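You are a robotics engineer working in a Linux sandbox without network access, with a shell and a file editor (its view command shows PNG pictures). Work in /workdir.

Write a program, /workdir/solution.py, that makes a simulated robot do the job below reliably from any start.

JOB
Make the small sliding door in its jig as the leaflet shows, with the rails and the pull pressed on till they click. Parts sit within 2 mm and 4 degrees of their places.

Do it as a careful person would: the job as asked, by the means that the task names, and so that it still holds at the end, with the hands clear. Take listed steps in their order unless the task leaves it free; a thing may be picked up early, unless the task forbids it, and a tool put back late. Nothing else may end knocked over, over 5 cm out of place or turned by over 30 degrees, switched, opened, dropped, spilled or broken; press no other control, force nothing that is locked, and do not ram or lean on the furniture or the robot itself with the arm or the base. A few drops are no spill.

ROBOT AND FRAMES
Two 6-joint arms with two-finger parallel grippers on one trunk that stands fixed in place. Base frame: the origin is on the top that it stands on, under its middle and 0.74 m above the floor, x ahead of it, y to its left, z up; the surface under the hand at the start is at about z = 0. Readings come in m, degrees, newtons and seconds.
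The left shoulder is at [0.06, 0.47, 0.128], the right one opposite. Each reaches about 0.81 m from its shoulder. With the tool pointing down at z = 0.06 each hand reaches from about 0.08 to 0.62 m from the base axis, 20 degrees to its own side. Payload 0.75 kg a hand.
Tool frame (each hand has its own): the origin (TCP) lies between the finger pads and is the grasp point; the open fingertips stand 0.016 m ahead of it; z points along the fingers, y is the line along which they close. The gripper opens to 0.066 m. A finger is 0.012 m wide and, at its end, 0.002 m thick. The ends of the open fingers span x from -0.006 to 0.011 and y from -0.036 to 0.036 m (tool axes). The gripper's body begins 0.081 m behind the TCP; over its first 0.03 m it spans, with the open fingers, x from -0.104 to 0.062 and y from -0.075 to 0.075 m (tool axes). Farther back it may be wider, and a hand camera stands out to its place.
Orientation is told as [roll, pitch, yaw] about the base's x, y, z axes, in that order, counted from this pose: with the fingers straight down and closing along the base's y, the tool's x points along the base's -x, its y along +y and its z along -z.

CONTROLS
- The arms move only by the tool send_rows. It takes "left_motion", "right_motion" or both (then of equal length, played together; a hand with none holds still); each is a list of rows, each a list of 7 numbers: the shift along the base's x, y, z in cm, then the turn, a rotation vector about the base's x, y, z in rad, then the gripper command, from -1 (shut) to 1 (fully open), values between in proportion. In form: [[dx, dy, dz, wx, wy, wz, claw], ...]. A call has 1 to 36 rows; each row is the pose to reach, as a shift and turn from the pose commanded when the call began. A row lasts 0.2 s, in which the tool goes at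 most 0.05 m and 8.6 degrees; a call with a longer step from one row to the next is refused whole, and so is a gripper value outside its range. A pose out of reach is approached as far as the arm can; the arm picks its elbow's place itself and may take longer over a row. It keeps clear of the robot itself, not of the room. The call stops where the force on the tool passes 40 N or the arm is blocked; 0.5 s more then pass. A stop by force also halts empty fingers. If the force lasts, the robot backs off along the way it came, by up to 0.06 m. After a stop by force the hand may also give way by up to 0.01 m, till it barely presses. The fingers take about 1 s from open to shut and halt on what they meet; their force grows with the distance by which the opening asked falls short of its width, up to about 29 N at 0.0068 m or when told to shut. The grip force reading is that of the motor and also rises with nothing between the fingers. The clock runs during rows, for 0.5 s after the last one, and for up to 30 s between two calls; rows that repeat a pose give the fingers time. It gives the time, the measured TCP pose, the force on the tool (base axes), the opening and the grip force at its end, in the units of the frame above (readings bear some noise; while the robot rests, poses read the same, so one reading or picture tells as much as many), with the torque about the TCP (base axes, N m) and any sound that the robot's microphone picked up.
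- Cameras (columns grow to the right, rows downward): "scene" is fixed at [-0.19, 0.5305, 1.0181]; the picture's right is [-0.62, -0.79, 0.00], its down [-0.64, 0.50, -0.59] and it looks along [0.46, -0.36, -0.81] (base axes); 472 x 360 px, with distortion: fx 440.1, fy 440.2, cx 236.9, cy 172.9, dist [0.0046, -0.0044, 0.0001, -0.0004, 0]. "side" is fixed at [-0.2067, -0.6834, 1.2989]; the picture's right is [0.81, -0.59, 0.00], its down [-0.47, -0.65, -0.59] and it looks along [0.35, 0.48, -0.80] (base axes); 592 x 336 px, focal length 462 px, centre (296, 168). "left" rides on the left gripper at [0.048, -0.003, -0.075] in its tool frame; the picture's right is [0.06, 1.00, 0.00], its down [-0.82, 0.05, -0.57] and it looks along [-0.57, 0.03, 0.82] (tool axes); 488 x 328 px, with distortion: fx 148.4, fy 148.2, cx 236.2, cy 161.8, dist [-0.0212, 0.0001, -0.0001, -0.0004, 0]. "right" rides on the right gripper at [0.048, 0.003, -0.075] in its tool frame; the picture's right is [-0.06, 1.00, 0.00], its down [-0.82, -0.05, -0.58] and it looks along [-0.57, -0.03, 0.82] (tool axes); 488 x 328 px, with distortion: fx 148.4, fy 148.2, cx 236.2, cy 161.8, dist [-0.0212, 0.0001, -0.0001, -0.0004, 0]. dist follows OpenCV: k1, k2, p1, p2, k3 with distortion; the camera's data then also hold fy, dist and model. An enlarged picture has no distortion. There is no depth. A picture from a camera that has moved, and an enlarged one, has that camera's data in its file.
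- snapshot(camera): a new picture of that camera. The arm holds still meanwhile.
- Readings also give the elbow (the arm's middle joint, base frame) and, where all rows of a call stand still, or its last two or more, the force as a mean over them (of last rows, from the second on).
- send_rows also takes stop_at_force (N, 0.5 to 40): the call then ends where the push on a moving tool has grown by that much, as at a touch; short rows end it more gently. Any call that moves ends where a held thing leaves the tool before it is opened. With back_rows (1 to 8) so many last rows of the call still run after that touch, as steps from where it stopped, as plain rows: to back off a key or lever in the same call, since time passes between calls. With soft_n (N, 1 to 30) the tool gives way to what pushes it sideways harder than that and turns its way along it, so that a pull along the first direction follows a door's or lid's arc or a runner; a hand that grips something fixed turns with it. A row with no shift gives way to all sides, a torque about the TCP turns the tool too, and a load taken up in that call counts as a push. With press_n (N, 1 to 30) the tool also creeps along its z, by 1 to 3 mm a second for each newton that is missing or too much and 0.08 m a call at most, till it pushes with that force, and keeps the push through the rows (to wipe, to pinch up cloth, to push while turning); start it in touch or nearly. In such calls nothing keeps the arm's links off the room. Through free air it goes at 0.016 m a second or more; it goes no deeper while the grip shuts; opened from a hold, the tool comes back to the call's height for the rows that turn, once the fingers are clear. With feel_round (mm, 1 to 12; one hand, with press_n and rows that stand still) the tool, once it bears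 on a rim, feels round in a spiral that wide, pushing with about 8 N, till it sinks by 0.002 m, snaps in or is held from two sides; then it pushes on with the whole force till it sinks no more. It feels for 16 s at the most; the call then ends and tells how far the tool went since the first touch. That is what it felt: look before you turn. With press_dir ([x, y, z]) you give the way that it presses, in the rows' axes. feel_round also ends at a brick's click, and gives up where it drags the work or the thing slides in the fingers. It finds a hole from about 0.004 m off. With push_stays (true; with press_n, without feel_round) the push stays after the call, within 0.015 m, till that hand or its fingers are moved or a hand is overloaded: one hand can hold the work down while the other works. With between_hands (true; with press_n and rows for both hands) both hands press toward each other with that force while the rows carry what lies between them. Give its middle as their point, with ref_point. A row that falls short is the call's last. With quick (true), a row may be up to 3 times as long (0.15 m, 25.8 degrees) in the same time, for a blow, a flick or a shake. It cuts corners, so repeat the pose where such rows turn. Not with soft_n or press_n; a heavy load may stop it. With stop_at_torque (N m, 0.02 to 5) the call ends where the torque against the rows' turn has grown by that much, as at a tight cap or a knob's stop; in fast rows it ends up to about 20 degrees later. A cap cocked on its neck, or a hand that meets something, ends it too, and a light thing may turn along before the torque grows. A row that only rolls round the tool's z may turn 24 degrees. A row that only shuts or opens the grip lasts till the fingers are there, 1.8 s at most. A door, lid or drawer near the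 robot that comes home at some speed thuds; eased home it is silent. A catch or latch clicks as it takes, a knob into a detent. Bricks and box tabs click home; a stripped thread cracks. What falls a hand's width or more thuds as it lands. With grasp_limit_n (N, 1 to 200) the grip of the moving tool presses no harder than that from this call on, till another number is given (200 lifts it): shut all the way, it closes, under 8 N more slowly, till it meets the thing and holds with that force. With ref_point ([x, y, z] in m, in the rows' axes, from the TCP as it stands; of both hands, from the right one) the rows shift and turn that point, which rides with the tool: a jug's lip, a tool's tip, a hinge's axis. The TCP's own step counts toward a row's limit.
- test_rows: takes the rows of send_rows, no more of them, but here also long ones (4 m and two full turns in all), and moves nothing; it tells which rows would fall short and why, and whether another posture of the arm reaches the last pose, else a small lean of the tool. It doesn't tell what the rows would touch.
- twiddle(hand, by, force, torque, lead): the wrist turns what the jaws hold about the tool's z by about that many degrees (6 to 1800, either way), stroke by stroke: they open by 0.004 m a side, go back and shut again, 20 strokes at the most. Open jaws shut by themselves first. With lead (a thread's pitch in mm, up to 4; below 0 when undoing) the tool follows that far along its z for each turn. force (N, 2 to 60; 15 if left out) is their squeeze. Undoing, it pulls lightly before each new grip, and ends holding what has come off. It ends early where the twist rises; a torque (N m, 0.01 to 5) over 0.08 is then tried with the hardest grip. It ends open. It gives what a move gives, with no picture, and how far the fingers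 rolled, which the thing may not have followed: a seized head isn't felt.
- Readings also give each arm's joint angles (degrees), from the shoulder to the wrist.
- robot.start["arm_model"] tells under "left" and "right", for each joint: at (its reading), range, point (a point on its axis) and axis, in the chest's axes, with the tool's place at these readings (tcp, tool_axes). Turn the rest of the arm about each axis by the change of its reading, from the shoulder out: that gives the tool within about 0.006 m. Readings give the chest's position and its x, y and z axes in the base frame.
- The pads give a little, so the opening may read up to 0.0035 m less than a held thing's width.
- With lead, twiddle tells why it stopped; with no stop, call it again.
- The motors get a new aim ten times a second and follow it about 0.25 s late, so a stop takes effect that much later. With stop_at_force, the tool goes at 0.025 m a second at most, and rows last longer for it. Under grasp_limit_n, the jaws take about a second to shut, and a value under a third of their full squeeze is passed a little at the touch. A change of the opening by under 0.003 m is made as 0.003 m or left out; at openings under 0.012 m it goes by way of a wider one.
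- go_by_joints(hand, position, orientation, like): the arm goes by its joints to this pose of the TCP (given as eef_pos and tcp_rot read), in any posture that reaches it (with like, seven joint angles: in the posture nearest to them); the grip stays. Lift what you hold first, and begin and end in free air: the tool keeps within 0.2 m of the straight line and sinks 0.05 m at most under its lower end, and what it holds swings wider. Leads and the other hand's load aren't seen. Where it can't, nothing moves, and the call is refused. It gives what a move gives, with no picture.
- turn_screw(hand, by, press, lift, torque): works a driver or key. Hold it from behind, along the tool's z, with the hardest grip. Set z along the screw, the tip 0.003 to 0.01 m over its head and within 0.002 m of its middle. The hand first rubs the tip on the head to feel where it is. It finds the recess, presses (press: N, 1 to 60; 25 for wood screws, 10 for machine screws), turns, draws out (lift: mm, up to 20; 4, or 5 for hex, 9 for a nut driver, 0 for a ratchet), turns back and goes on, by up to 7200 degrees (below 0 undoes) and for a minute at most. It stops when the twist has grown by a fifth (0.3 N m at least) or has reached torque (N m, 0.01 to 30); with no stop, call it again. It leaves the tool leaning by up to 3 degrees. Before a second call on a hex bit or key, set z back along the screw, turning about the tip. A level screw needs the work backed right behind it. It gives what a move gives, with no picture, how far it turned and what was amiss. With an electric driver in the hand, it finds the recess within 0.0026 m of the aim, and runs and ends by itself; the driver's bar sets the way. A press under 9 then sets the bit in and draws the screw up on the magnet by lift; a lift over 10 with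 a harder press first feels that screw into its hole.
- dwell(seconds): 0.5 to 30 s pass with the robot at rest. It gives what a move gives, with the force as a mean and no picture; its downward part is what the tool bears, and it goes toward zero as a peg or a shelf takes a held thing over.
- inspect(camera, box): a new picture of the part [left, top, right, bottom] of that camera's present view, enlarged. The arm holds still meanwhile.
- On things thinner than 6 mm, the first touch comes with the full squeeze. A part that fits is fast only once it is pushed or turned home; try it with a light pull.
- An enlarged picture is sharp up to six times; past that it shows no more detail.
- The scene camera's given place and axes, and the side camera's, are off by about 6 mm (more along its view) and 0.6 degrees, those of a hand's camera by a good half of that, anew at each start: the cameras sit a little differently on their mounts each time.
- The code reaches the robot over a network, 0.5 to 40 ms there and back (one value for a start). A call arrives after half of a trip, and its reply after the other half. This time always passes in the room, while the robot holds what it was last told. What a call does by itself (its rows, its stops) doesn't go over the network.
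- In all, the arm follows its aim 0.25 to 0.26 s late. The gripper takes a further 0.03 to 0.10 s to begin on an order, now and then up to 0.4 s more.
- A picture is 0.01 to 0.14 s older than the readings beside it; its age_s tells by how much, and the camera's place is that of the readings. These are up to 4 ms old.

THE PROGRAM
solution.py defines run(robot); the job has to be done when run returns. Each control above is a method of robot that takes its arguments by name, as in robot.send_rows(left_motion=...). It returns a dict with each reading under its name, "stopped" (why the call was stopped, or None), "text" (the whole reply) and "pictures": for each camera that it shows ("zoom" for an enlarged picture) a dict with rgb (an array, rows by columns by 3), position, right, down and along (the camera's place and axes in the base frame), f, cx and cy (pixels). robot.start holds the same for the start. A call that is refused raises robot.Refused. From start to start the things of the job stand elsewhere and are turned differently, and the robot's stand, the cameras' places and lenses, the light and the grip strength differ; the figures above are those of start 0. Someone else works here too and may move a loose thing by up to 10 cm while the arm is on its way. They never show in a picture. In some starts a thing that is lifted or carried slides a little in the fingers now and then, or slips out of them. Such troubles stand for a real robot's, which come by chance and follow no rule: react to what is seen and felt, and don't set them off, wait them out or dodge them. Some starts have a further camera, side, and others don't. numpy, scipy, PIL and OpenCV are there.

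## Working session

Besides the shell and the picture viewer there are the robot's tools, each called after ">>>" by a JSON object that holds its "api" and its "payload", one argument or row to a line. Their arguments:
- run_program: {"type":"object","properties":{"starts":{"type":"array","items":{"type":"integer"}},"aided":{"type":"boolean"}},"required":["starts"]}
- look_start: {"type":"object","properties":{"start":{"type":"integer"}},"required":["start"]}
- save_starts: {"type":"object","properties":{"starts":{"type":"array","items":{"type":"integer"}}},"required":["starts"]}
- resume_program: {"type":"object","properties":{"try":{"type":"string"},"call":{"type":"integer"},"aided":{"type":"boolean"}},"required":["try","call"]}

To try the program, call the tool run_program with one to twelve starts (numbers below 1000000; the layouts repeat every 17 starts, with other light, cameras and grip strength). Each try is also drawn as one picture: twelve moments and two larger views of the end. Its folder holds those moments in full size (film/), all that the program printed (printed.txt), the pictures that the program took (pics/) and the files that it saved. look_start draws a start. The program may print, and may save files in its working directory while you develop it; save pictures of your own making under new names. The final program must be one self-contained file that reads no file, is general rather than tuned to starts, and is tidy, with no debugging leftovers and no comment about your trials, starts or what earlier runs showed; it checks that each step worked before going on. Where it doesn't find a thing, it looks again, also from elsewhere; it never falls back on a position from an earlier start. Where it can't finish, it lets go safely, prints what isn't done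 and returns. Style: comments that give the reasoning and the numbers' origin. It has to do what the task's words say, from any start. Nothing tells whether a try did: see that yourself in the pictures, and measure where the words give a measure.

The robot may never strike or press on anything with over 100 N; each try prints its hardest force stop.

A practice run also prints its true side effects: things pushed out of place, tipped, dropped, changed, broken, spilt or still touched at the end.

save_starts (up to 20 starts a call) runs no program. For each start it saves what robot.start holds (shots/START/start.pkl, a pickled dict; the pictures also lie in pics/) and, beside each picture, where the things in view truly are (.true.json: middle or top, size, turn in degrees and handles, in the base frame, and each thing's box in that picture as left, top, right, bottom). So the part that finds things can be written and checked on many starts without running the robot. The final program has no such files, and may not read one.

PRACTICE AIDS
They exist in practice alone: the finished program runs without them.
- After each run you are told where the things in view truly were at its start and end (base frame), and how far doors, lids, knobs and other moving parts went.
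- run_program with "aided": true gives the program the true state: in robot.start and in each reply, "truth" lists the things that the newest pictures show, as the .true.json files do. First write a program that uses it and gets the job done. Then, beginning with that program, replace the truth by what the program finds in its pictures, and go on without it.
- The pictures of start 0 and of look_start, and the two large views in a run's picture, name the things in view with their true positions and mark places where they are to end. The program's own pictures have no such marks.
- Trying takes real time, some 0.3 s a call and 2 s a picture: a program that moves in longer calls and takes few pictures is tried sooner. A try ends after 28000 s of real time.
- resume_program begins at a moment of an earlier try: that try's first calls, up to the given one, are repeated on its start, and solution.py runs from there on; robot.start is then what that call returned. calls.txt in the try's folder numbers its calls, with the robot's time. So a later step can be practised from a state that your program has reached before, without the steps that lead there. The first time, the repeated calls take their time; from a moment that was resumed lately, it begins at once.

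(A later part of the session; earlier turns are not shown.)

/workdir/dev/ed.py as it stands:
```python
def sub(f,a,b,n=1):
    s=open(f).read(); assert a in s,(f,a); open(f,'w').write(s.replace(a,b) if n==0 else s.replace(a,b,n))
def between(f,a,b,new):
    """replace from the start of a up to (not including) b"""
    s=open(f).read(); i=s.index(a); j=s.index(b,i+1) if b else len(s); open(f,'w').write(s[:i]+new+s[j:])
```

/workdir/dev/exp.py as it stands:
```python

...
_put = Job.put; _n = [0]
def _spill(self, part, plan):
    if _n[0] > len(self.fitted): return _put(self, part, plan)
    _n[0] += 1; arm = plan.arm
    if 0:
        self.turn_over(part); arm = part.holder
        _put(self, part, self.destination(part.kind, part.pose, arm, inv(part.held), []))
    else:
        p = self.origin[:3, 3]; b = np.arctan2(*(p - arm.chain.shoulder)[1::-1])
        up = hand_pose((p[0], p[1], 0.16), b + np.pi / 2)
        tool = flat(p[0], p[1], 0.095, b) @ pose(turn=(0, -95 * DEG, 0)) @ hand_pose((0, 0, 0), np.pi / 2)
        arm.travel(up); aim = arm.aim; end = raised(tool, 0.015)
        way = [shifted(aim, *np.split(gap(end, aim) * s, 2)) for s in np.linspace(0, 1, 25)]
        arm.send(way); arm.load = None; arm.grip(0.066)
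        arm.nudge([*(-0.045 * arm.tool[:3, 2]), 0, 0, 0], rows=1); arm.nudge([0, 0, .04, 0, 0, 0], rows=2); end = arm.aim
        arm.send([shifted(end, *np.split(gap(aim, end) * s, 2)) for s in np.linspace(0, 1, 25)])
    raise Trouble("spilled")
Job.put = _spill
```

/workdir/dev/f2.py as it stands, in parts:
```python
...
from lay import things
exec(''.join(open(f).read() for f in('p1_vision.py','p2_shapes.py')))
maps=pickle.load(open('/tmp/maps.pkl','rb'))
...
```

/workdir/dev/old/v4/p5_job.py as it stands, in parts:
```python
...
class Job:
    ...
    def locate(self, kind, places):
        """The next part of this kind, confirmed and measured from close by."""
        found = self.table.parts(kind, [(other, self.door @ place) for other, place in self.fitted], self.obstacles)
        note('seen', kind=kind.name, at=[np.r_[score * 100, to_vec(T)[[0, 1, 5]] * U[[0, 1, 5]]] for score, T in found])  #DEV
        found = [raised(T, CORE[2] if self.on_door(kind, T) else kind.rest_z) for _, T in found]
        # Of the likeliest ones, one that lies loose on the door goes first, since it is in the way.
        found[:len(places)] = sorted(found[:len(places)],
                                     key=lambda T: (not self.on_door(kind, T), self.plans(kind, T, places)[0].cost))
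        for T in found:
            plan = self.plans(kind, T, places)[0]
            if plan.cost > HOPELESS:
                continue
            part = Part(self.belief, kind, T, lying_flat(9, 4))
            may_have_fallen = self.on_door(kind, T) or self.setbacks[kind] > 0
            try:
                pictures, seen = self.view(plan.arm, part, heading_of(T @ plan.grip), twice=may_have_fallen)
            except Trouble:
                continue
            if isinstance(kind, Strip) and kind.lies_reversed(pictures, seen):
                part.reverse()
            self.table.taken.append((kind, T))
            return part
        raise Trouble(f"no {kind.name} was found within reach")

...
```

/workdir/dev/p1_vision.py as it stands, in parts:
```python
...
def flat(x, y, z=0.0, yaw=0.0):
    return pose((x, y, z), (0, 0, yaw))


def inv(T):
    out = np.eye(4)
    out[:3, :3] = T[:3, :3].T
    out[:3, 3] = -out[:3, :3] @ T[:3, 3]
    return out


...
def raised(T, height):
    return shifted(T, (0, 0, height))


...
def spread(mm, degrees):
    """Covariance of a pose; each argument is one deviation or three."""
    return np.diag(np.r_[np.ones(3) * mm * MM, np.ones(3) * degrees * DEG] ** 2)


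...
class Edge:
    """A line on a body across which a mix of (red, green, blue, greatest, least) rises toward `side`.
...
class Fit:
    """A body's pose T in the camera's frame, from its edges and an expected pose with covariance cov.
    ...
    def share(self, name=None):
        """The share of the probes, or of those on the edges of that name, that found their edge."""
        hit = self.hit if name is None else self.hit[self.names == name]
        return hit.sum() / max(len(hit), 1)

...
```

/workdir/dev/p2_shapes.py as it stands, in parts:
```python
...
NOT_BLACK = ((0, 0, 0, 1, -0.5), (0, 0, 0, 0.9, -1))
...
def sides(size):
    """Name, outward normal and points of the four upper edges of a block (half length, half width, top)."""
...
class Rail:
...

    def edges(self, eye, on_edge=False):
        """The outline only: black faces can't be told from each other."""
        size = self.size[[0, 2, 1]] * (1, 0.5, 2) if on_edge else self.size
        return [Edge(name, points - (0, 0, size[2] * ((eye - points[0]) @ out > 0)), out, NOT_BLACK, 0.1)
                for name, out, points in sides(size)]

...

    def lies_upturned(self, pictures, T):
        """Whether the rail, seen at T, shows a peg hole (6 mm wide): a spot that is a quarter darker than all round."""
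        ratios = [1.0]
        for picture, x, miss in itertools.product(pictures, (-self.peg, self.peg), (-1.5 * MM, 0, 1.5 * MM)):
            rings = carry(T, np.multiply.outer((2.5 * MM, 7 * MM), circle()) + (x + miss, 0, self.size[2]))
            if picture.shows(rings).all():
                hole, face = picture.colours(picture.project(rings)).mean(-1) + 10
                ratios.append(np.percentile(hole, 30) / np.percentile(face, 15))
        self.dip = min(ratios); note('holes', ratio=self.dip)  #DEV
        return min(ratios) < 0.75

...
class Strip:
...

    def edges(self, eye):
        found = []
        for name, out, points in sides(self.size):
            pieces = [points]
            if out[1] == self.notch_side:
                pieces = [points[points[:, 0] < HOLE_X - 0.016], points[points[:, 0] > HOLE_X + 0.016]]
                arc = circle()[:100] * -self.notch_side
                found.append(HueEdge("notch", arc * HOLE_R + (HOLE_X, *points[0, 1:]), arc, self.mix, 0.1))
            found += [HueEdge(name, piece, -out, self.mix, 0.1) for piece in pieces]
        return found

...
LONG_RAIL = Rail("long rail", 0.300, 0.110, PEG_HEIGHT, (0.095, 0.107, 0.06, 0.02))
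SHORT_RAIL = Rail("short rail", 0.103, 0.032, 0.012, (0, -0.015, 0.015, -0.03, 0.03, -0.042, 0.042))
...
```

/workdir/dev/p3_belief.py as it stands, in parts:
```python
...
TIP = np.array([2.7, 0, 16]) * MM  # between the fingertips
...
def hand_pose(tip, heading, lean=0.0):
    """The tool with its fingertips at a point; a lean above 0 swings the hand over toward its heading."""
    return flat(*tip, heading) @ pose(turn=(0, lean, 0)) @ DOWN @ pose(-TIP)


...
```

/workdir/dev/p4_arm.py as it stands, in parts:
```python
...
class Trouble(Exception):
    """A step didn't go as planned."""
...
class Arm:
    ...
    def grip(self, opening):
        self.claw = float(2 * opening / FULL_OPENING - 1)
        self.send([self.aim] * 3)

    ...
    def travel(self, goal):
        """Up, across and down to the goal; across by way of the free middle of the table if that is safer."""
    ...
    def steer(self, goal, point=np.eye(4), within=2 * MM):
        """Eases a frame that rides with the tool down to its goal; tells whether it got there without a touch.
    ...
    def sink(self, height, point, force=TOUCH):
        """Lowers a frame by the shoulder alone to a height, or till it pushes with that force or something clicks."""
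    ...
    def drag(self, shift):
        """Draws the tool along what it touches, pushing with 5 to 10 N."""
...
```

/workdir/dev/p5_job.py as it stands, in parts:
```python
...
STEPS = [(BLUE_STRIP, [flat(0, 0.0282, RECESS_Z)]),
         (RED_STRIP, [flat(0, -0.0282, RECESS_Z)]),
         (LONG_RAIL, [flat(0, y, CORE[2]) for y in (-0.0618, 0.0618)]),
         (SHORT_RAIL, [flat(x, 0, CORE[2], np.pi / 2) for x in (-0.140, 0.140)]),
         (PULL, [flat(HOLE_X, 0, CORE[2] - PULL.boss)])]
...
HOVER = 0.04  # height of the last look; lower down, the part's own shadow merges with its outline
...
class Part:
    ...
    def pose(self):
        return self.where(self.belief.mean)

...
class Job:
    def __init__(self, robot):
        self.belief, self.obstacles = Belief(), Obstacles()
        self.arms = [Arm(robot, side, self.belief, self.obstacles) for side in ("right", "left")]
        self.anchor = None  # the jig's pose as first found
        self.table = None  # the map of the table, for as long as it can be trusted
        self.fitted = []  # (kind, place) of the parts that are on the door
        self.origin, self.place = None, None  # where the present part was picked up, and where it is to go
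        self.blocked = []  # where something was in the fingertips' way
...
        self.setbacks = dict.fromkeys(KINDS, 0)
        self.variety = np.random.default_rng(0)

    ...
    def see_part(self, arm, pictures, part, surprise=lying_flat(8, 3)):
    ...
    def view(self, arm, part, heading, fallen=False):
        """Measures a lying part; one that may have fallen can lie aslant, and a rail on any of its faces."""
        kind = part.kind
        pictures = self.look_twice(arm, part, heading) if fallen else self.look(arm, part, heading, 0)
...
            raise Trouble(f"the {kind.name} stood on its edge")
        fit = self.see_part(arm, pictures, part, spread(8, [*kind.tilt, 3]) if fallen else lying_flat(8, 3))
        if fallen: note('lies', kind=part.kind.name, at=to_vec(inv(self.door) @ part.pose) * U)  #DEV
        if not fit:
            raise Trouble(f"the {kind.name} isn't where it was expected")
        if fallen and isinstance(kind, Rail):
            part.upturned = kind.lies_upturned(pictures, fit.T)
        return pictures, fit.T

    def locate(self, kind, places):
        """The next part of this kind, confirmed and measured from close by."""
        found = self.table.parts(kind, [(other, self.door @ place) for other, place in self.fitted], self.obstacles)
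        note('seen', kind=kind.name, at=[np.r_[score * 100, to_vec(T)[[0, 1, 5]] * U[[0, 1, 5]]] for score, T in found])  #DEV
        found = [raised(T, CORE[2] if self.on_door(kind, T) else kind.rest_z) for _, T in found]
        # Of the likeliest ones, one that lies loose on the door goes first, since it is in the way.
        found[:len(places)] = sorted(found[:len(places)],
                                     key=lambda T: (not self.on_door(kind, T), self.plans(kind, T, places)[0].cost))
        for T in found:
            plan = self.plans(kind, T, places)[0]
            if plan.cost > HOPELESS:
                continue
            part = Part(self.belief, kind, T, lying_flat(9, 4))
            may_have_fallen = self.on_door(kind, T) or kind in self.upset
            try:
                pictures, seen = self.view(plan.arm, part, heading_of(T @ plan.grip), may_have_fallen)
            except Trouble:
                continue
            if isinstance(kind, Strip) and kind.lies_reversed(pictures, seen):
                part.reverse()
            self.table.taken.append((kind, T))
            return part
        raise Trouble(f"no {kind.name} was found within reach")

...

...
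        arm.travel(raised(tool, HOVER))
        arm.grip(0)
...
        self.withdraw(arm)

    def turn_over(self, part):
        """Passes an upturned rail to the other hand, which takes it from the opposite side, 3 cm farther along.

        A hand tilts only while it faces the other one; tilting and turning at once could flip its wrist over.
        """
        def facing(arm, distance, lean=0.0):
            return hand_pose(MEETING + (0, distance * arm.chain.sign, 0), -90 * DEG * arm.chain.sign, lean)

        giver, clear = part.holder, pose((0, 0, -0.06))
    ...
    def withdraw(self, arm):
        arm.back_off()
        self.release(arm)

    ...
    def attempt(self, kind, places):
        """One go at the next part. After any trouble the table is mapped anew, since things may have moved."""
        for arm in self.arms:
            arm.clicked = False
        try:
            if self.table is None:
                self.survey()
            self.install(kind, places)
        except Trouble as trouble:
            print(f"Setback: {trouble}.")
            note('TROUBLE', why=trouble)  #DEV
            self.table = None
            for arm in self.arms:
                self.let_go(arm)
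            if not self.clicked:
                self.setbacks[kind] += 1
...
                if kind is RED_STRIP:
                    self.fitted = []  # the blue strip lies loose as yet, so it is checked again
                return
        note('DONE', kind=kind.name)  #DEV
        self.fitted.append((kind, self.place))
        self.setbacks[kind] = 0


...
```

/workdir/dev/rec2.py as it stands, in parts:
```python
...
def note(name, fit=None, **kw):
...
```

```bash
cd /workdir; for s in 68 76 73 80; do echo == $s; K='TROUBLE|holes|DONE|TEXT|REFUSED' N=20 W=150 ./L 023_$s 'first touch|snap| test '; done
```

```text
== 68
c134 p35 TROUBLE why=spilled T=long:280,16,24,-90,180
c170 p53 holes ratio=0.4788
c374 p84 DONE kind=long rail T=long:343,20,24,90,0
c418 p96 TEXT text=right hand out of reach, approached as far as the arm can: row 16 (row 16: the arm can't take that pose from this posture; short by
c419 p96 TEXT text=heard: thud
c422 p96 TROUBLE why=spilled T=short:409,-307,10,-155,90
c458 p114 holes ratio=1
c463 p117 TROUBLE why=the short rail isn't where it was expected T=short:409,-307,10,-155,90
c499 p135 holes ratio=1
c505 p138 TROUBLE why=the short rail isn't where it was expected T=short:409,-307,10,-155,90
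c541 p156 holes ratio=1
c546 p159 TROUBLE why=the short rail isn't where it was expected T=short:409,-307,10,-155,90
c582 p177 holes ratio=1
c673 p189 DONE kind=short rail T=short:280,-121,24,90,0
c677 p192 TROUBLE why=no short rail was found within reach T=short:280,-121,24,90,0
c713 p210 holes ratio=0.9792
c718 p213 TROUBLE why=the short rail isn't where it was expected T=short:280,-121,24,90,0
c754 p231 holes ratio=1
c759 p234 TROUBLE why=the short rail isn't where it was expected T=short:280,-121,24,90,0
c795 p252 holes ratio=1
== 76
c138 p35 TROUBLE why=spilled T=long:281,-33,24,90,180
c173 p53 holes ratio=0.03919
c443 p85 DONE kind=long rail T=long:344,-30,24,-90,0
c484 p97 TEXT text=right hand out of reach, approached as far as the arm can: row 25 (row 25: the arm can't take that pose from this posture; short by
c486 p97 TEXT text=right hand out of reach, approached as far as the arm can: row 1 (row 1: the arm would meet the robot's body; short by 0.045 m and 
c488 p97 TEXT text=heard: thud
c488 p97 TROUBLE why=spilled T=short:361,-354,6,170,180
c524 p115 holes ratio=1
c610 p127 DONE kind=short rail T=short:280,-171,24,-90,0
c734 p146 TROUBLE why=spilled T=short:281,2,20,179,0
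c770 p164 holes ratio=1
c854 p176 DONE kind=short rail T=short:280,109,24,-90,0
== 73
c44 p25 TROUBLE why=the long rail has moved T=long:177,344,6,-105,0
c80 p43 holes ratio=0.9865
c181 p59 TROUBLE why=spilled T=long:281,-81,24,-90,180
c217 p77 holes ratio=0.05262
c332 p99 TROUBLE why=the long rail isn't where it was expected T=long:281,-87,24,90,0
c367 p117 holes ratio=1
c449 p129 DONE kind=long rail T=long:343,-80,24,90,0
c489 p141 TEXT text=right hand out of reach, approached as far as the arm can: row 23 (row 23: joint 3 at its end (1 is at the shoulder); short by 0.0
c491 p141 TEXT text=right hand out of reach, approached as far as the arm can: row 1 (row 1: joint 3 at its end (1 is at the shoulder); short by 0.045
c493 p141 TROUBLE why=spilled T=short:91,-203,10,-117,90
c531 p159 holes ratio=0.9629
c578 p165 TROUBLE why=the short rail stood on its edge T=short:83,-218,10,62,90
c615 p183 holes ratio=1
c621 p186 TROUBLE why=the short rail isn't where it was expected T=short:83,-218,10,-117,90
c658 p204 holes ratio=1
c668 p210 TROUBLE why=the short rail has moved T=short:83,-218,10,-117,90
c704 p228 holes ratio=1
c788 p240 DONE kind=short rail T=short:280,-221,24,90,0
c807 p252 TROUBLE why=no short rail was found within reach T=short:280,-221,24,90,0
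c845 p270 holes ratio=1
== 80
c102 p32 TROUBLE why=the long rail isn't in the fingers as it should be T=long:280,-64,108,90,157
c150 p50 holes ratio=0.9985
c246 p62 DONE kind=long rail T=long:344,-31,24,90,0
c288 p74 TEXT text=right hand out of reach, approached as far as the arm can: row 16 (row 16: the arm can't take that pose from this posture; short by
c289 p74 TEXT text=heard: thud
c292 p74 TROUBLE why=spilled T=short:396,-426,10,11,90
c328 p92 holes ratio=0.9997
c338 p98 TROUBLE why=the short rail has moved T=short:396,-426,10,11,90
c374 p116 holes ratio=0.9703
c380 p119 TROUBLE why=the short rail isn't where it was expected T=short:396,-426,10,11,90
c416 p137 holes ratio=0.9948
c426 p143 TROUBLE why=the short rail has moved T=short:396,-426,10,11,90
c462 p161 holes ratio=0.9787
c472 p167 TROUBLE why=the short rail has moved T=short:396,-426,10,11,90
c508 p185 holes ratio=1
c518 p191 TROUBLE why=the short rail has moved T=short:396,-426,10,11,90
c554 p209 holes ratio=0.9752
c565 p215 TROUBLE why=the short rail has moved T=short:396,-426,10,11,90
c601 p233 holes ratio=0.9568
c647 p239 TROUBLE why=the short rail stood on its edge T=short:387,-429,6,15,179
```

```bash
cd /workdir/dev; python - <<'E'
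from ed import *
f='p2_shapes.py'
between(f,'''    def edges(self, eye):
        """The outline only''',"    def lies_upturned",'''    def edges(self, eye, on_edge=False):
        """The outline only: black faces can't be told from each other."""
        size = self.size[[0, 2, 1]] * (1, 0.5, 2) if on_edge else self.size
        return [Edge(name, points - (0, 0, size[2] * ((eye - points[0]) @ out > 0)), out, NOT_BLACK, 0.1)
                for name, out, points in sides(size)]

    def fit_on_edge(self, pictures, T):
        """The fit of a rail that stands on a narrow side near T, if it is clearly better than that of a lying one."""
        lying, standing = (Fit(pictures, lambda eye: (self.edges(eye, on_edge), {}), T, spread([10, 10, 6], [2, 4, 5]))
                           for on_edge in (False, True))
        note('onedge', lying=lying.share(), standing=standing.share())  #DEV
        return standing if standing.share() > max(0.6, lying.share() + 0.1) else None

''')
f='p5_job.py'
sub(f,"        fit = self.see_part(arm, pictures, part, spread(8",'''        standing = fallen and isinstance(kind, Rail) and kind.fit_on_edge(pictures, inv(arm.camera) @ part.pose)
        if standing:
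            self.topple(arm, arm.camera @ standing.T @ flat(0, 0, 2 * kind.size[1]), heading)
            raise Trouble(f"the {kind.name} stood on its edge")
        fit = self.see_part(arm, pictures, part, spread(8''')
sub(f,"and a rail upside down","and a rail on any of its faces")
between(f,"    def topple(self","    def turn_over(self",'''    def topple(self, arm, top, heading):
        """Tips over a rail that stands on its edge: shut fingertips draw its top sideways, and at 11 mm it falls."""
        tool = hand_pose(top[:3, 3], heading)
        arm.travel(raised(tool, HOVER))
        arm.grip(0)
        if arm.steer(raised(tool, 0.006)):
            arm.sink(top[2, 3] - 0.01, pose(TIP))
            arm.drag(top[:3, 1] * self.variety.choice((-0.016, 0.016)))
        self.withdraw(arm)

''')
sub(f,"or self.setbacks[kind] > 0","or kind in self.upset")
sub(f,"        self.setbacks = dict","        self.upset = set()  # the kinds of which a part may have fallen\n        self.setbacks = dict")
sub(f,"                self.setbacks[kind] += 1\n","                self.setbacks[kind] += 1\n                self.upset.add(kind)\n")
sub('exp.py',"STEPS[:] = [(LONG_RAIL, STEPS[2][1][:1]), (SHORT_RAIL, STEPS[3][1])]","STEPS[:] = [(SHORT_RAIL, STEPS[3][1])]")
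sub('exp.py',"if _n[0] != 2:","if 0:")
E
bash build.sh exp.py
```

```text
1762 ../solution.py
```

>>> {"api": "run_program", "payload": {
  "starts": [68,81,73,57],
  "aided": true
}}

```text
start 68: the program ran to its end; ended at 444 s after 437 calls; force stops 0; side effects: none; picture: runs/024_start68/film.png
truly, at the start (base frame, m): red blossom strip middle [0.252, 0.328, 0.018], turned -88.0 degrees; blue wave strip middle [0.198, -0.308, 0.018], turned -79.0 degrees; long black rail middle [0.123, 0.179, 0.006], turned 68.0 degrees; short black rail middle [0.384, -0.308, 0.006], turned -180.0 degrees; long black rail middle [0.433, 0.416, 0.006], turned 82.0 degrees; short black rail middle [0.377, -0.455, 0.006], turned 107.0 degrees; brass pull middle [0.491, -0.205, 0.007], turned -133.0 degrees; sliding door core middle [0.281, 0.02, 0.015], turned -90.0 degrees; door leaflet middle [0.581, 0.085, 0.133], turned -91.0 degrees; strip rest middle [0.198, -0.308, 0.008], turned -78.0 degrees
truly, at the end (base frame, m): red blossom strip middle [0.252, 0.328, 0.018], turned -88.0 degrees; blue wave strip middle [0.198, -0.308, 0.018], turned -79.0 degrees; long black rail middle [0.123, 0.179, 0.006], turned 68.0 degrees; short black rail middle [0.281, -0.119, 0.024], turned 90.0 degrees; long black rail middle [0.433, 0.416, 0.006], turned 82.0 degrees; short black rail middle [0.28, 0.161, 0.024], turned -90.0 degrees; brass pull middle [0.491, -0.205, 0.007], turned -133.0 degrees
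Setback: spilled.
Setback: spilled.
The door is assembled.

start 81: the program ran to its end; ended at 2591 s after 2319 calls; force stops 0; side effects: none; picture: runs/024_start81/film.png
truly, at the start (base frame, m): red blossom strip middle [0.14, 0.276, 0.018], turned -117.0 degrees; blue wave strip middle [0.255, -0.367, 0.018], turned -90.0 degrees; long black rail middle [0.312, 0.318, 0.006], turned 99.0 degrees; short black rail middle [0.378, -0.259, 0.006], turned -9.0 degrees; long black rail middle [0.428, 0.224, 0.006], turned 72.0 degrees; short black rail middle [0.448, -0.36, 0.006], turned -88.0 degrees; brass pull middle [0.011, -0.332, 0.007], turned -16.0 degrees; strip rest middle [0.255, -0.367, 0.008], turned -89.0 degrees; door leaflet middle [0.61, 0.02, 0.133], turned -89.0 degrees; sliding door core middle [0.281, -0.03, 0.015], turned -90.0 degrees
truly, at the end (base frame, m): red blossom strip middle [0.14, 0.276, 0.018], turned -117.0 degrees; blue wave strip middle [0.255, -0.367, 0.018], turned -90.0 degrees; long black rail middle [0.316, 0.051, 0.023], turned -109.0 degrees; short black rail middle [0.268, 0.0, 0.02], turned 163.0 degrees; long black rail middle [0.428, 0.224, 0.006], turned 72.0 degrees; short black rail middle [0.282, -0.169, 0.024], turned 90.0 degrees; brass pull middle [0.011, -0.332, 0.007], turned -16.0 degrees; strip rest middle [0.255, -0.367, 0.008], turned -89.0 degrees
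Setback: spilled.
Setback: spilled.
Setback: the short rail isn't where it was expected.
Setback: the short rail won't go down into its place.
Setback: the short rail won't go down into its place.
Setback: the short rail won't go down into its place.
Setback: the short rail won't go down into its place.
Setback: the short rail isn't where it was expected.
Setback: the hand can't get over the short rail.
Not done: short rail.

start 73: the program ran to its end; ended at 404 s after 389 calls; force stops 0; side effects: none; picture: runs/024_start73/film.png
truly, at the start (base frame, m): red blossom strip middle [0.084, 0.168, 0.018], turned -90.0 degrees; blue wave strip middle [0.215, -0.417, 0.018], turned -89.0 degrees; long black rail middle [0.181, 0.288, 0.006], turned -105.0 degrees; short black rail middle [0.341, -0.399, 0.006], turned 145.0 degrees; long black rail middle [0.389, 0.249, 0.006], turned -101.0 degrees; short black rail middle [0.087, -0.201, 0.006], turned -44.0 degrees; brass pull middle [0.437, -0.449, 0.007], turned 81.0 degrees; sliding door core middle [0.281, -0.08, 0.015], turned -90.0 degrees; door leaflet middle [0.553, -0.165, 0.133], turned -86.0 degrees
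truly, at the end (base frame, m): red blossom strip middle [0.084, 0.168, 0.018], turned -90.0 degrees; blue wave strip middle [0.215, -0.417, 0.018], turned -89.0 degrees; long black rail middle [0.181, 0.288, 0.006], turned -105.0 degrees; short black rail middle [0.28, 0.059, 0.024], turned 90.0 degrees; long black rail middle [0.389, 0.249, 0.006], turned -101.0 degrees; short black rail middle [0.28, -0.221, 0.024], turned 90.0 degrees; brass pull middle [0.44, -0.451, 0.007], turned 80.0 degrees; door leaflet middle [0.553, -0.165, 0.133], turned -86.0 degrees
Setback: spilled.
Setback: spilled.
The door is assembled.

start 57: the program crashed; ended at 237 s after 230 calls; force stops 0; side effects: fs short0 is still touched; picture: runs/024_start57/film.png
truly, at the start (base frame, m): red blossom strip middle [0.107, 0.244, 0.018], turned -117.0 degrees; blue wave strip middle [0.228, -0.307, 0.018], turned -94.0 degrees; long black rail middle [0.289, 0.369, 0.006], turned -94.0 degrees; short black rail middle [0.381, -0.177, 0.006], turned -100.0 degrees; long black rail middle [0.365, 0.363, 0.006], turned -80.0 degrees; short black rail middle [0.393, -0.279, 0.006], turned -164.0 degrees; brass pull middle [0.091, -0.1, 0.007], turned 177.0 degrees; strip rest middle [0.228, -0.307, 0.008], turned -92.0 degrees; strip rest middle [0.107, 0.244, 0.008], turned -118.0 degrees
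truly, at the end (base frame, m): red blossom strip middle [0.107, 0.244, 0.018], turned -117.0 degrees; blue wave strip middle [0.228, -0.307, 0.018], turned -94.0 degrees; long black rail middle [0.289, 0.369, 0.006], turned -94.0 degrees; short black rail middle [0.407, -0.155, 0.01], turned 1.0 degrees; long black rail middle [0.365, 0.363, 0.006], turned -80.0 degrees; short black rail middle [0.28, -0.121, 0.024], turned -90.0 degrees; brass pull middle [0.091, -0.1, 0.007], turned 177.0 degrees; sliding door core middle [0.281, 0.019, 0.015], turned -90.0 degrees; strip rest middle [0.228, -0.307, 0.008], turned -92.0 degrees; door leaflet middle [0.561, 0.084, 0.133], turned -81.0 degrees; strip rest middle [0.107, 0.244, 0.008], turned -118.0 degrees
Setback: spilled.
Traceback (most recent call last):
  File "solution.py", line 1762, in run
    _run(_Rec(robot)); note('end', cpu=_tm.process_time())
    ~~~~^^^^^^^^^^^^^
  File "solution.py", line 1673, in run
    job.attempt(*job.missing()[0])
    ~~~~~~~~~~~^^^^^^^^^^^^^^^^^^^
  File "solution.py", line 1652, in attempt
    self.install(kind, places)
    ~~~~~~~~~~~~^^^^^^^^^^^^^^
  File "solution.py", line 1605, in install
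    self.pick(part, plan.arm, plan.grip)
    ~~~~~~~~~^^^^^^^^^^^^^^^^^^^^^^^^^^^
  File "solution.py", line 1392, in pick
    self.topple(arm)
    ~~~~~~~~~~~^^^^^
TypeError: Job.topple() missing 2 required positional arguments: 'top' and 'heading'
```

```bash
cd /workdir; for s in 68 81 73 57; do echo == $s; K='TROUBLE|holes|onedge|DONE|REFUSED' N=20 W=110 ./L 024_$s 'first touch|snap| test '; done
```

```text
== 68
c76 p28 TROUBLE why=spilled T=short:365,-319,6,10,0
c112 p46 onedge lying=0.7345 standing=0.6296
c112 p46 holes ratio=1
c198 p58 DONE kind=short rail T=short:280,-121,24,90,0
c206 p64 onedge lying=0.9009 standing=0.6262
c206 p64 holes ratio=1
c245 p73 TROUBLE why=spilled T=short:353,-469,6,-156,0
c281 p91 onedge lying=0.8017 standing=0.5179
c281 p91 holes ratio=1
c436 p118 DONE kind=short rail T=short:280,161,24,-90,0
== 81
c77 p28 TROUBLE why=spilled T=short:445,-357,6,29,0
c113 p46 onedge lying=0.7321 standing=0.67
c113 p46 holes ratio=1
c193 p58 DONE kind=short rail T=short:280,-171,24,90,0
c201 p64 onedge lying=0.8158 standing=0.537
c201 p64 holes ratio=1
c242 p73 TROUBLE why=spilled T=short:370,-261,10,130,90
c278 p91 onedge lying=0.5935 standing=0.7778
c325 p97 onedge lying=0.08696 standing=0
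c334 p103 onedge lying=0.375 standing=0.4144
c342 p109 onedge lying=0.7561 standing=0.7179
c342 p109 holes ratio=1
c522 p128 onedge lying=0.3964 standing=0.5492
c522 p128 TROUBLE why=the short rail isn't where it was expected T=long:338,52,27,-76,170
c559 p146 onedge lying=0.8167 standing=0.5913
c559 p146 holes ratio=1
c819 p179 TROUBLE why=the short rail won't go down into its place T=short:286,123,53,-87,7
c869 p197 onedge lying=0.8167 standing=0.4545
c869 p197 holes ratio=0.9763
c1053 p215 TROUBLE why=the short rail won't go down into its place T=short:252,93,56,-95,7
== 73
c76 p28 TROUBLE why=spilled T=short:85,-220,6,91,0
c114 p46 onedge lying=0.9444 standing=0.7745
c114 p46 holes ratio=1
c208 p58 DONE kind=short rail T=short:280,-221,24,90,0
c216 p64 onedge lying=0.7826 standing=0.4741
c216 p64 holes ratio=1
c257 p73 TROUBLE why=spilled T=short:373,-405,6,27,0
c293 p91 onedge lying=0.8679 standing=0
c293 p91 holes ratio=1
c388 p103 DONE kind=short rail T=short:280,59,24,90,0
== 57
c75 p28 TROUBLE why=spilled T=short:404,-155,10,101,90
c111 p46 onedge lying=0.7522 standing=0.6827
c111 p46 holes ratio=0.9954
c193 p58 DONE kind=short rail T=short:280,-121,24,-90,0
c201 p64 onedge lying=0.5798 standing=0
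c201 p64 holes ratio=0.9927
```

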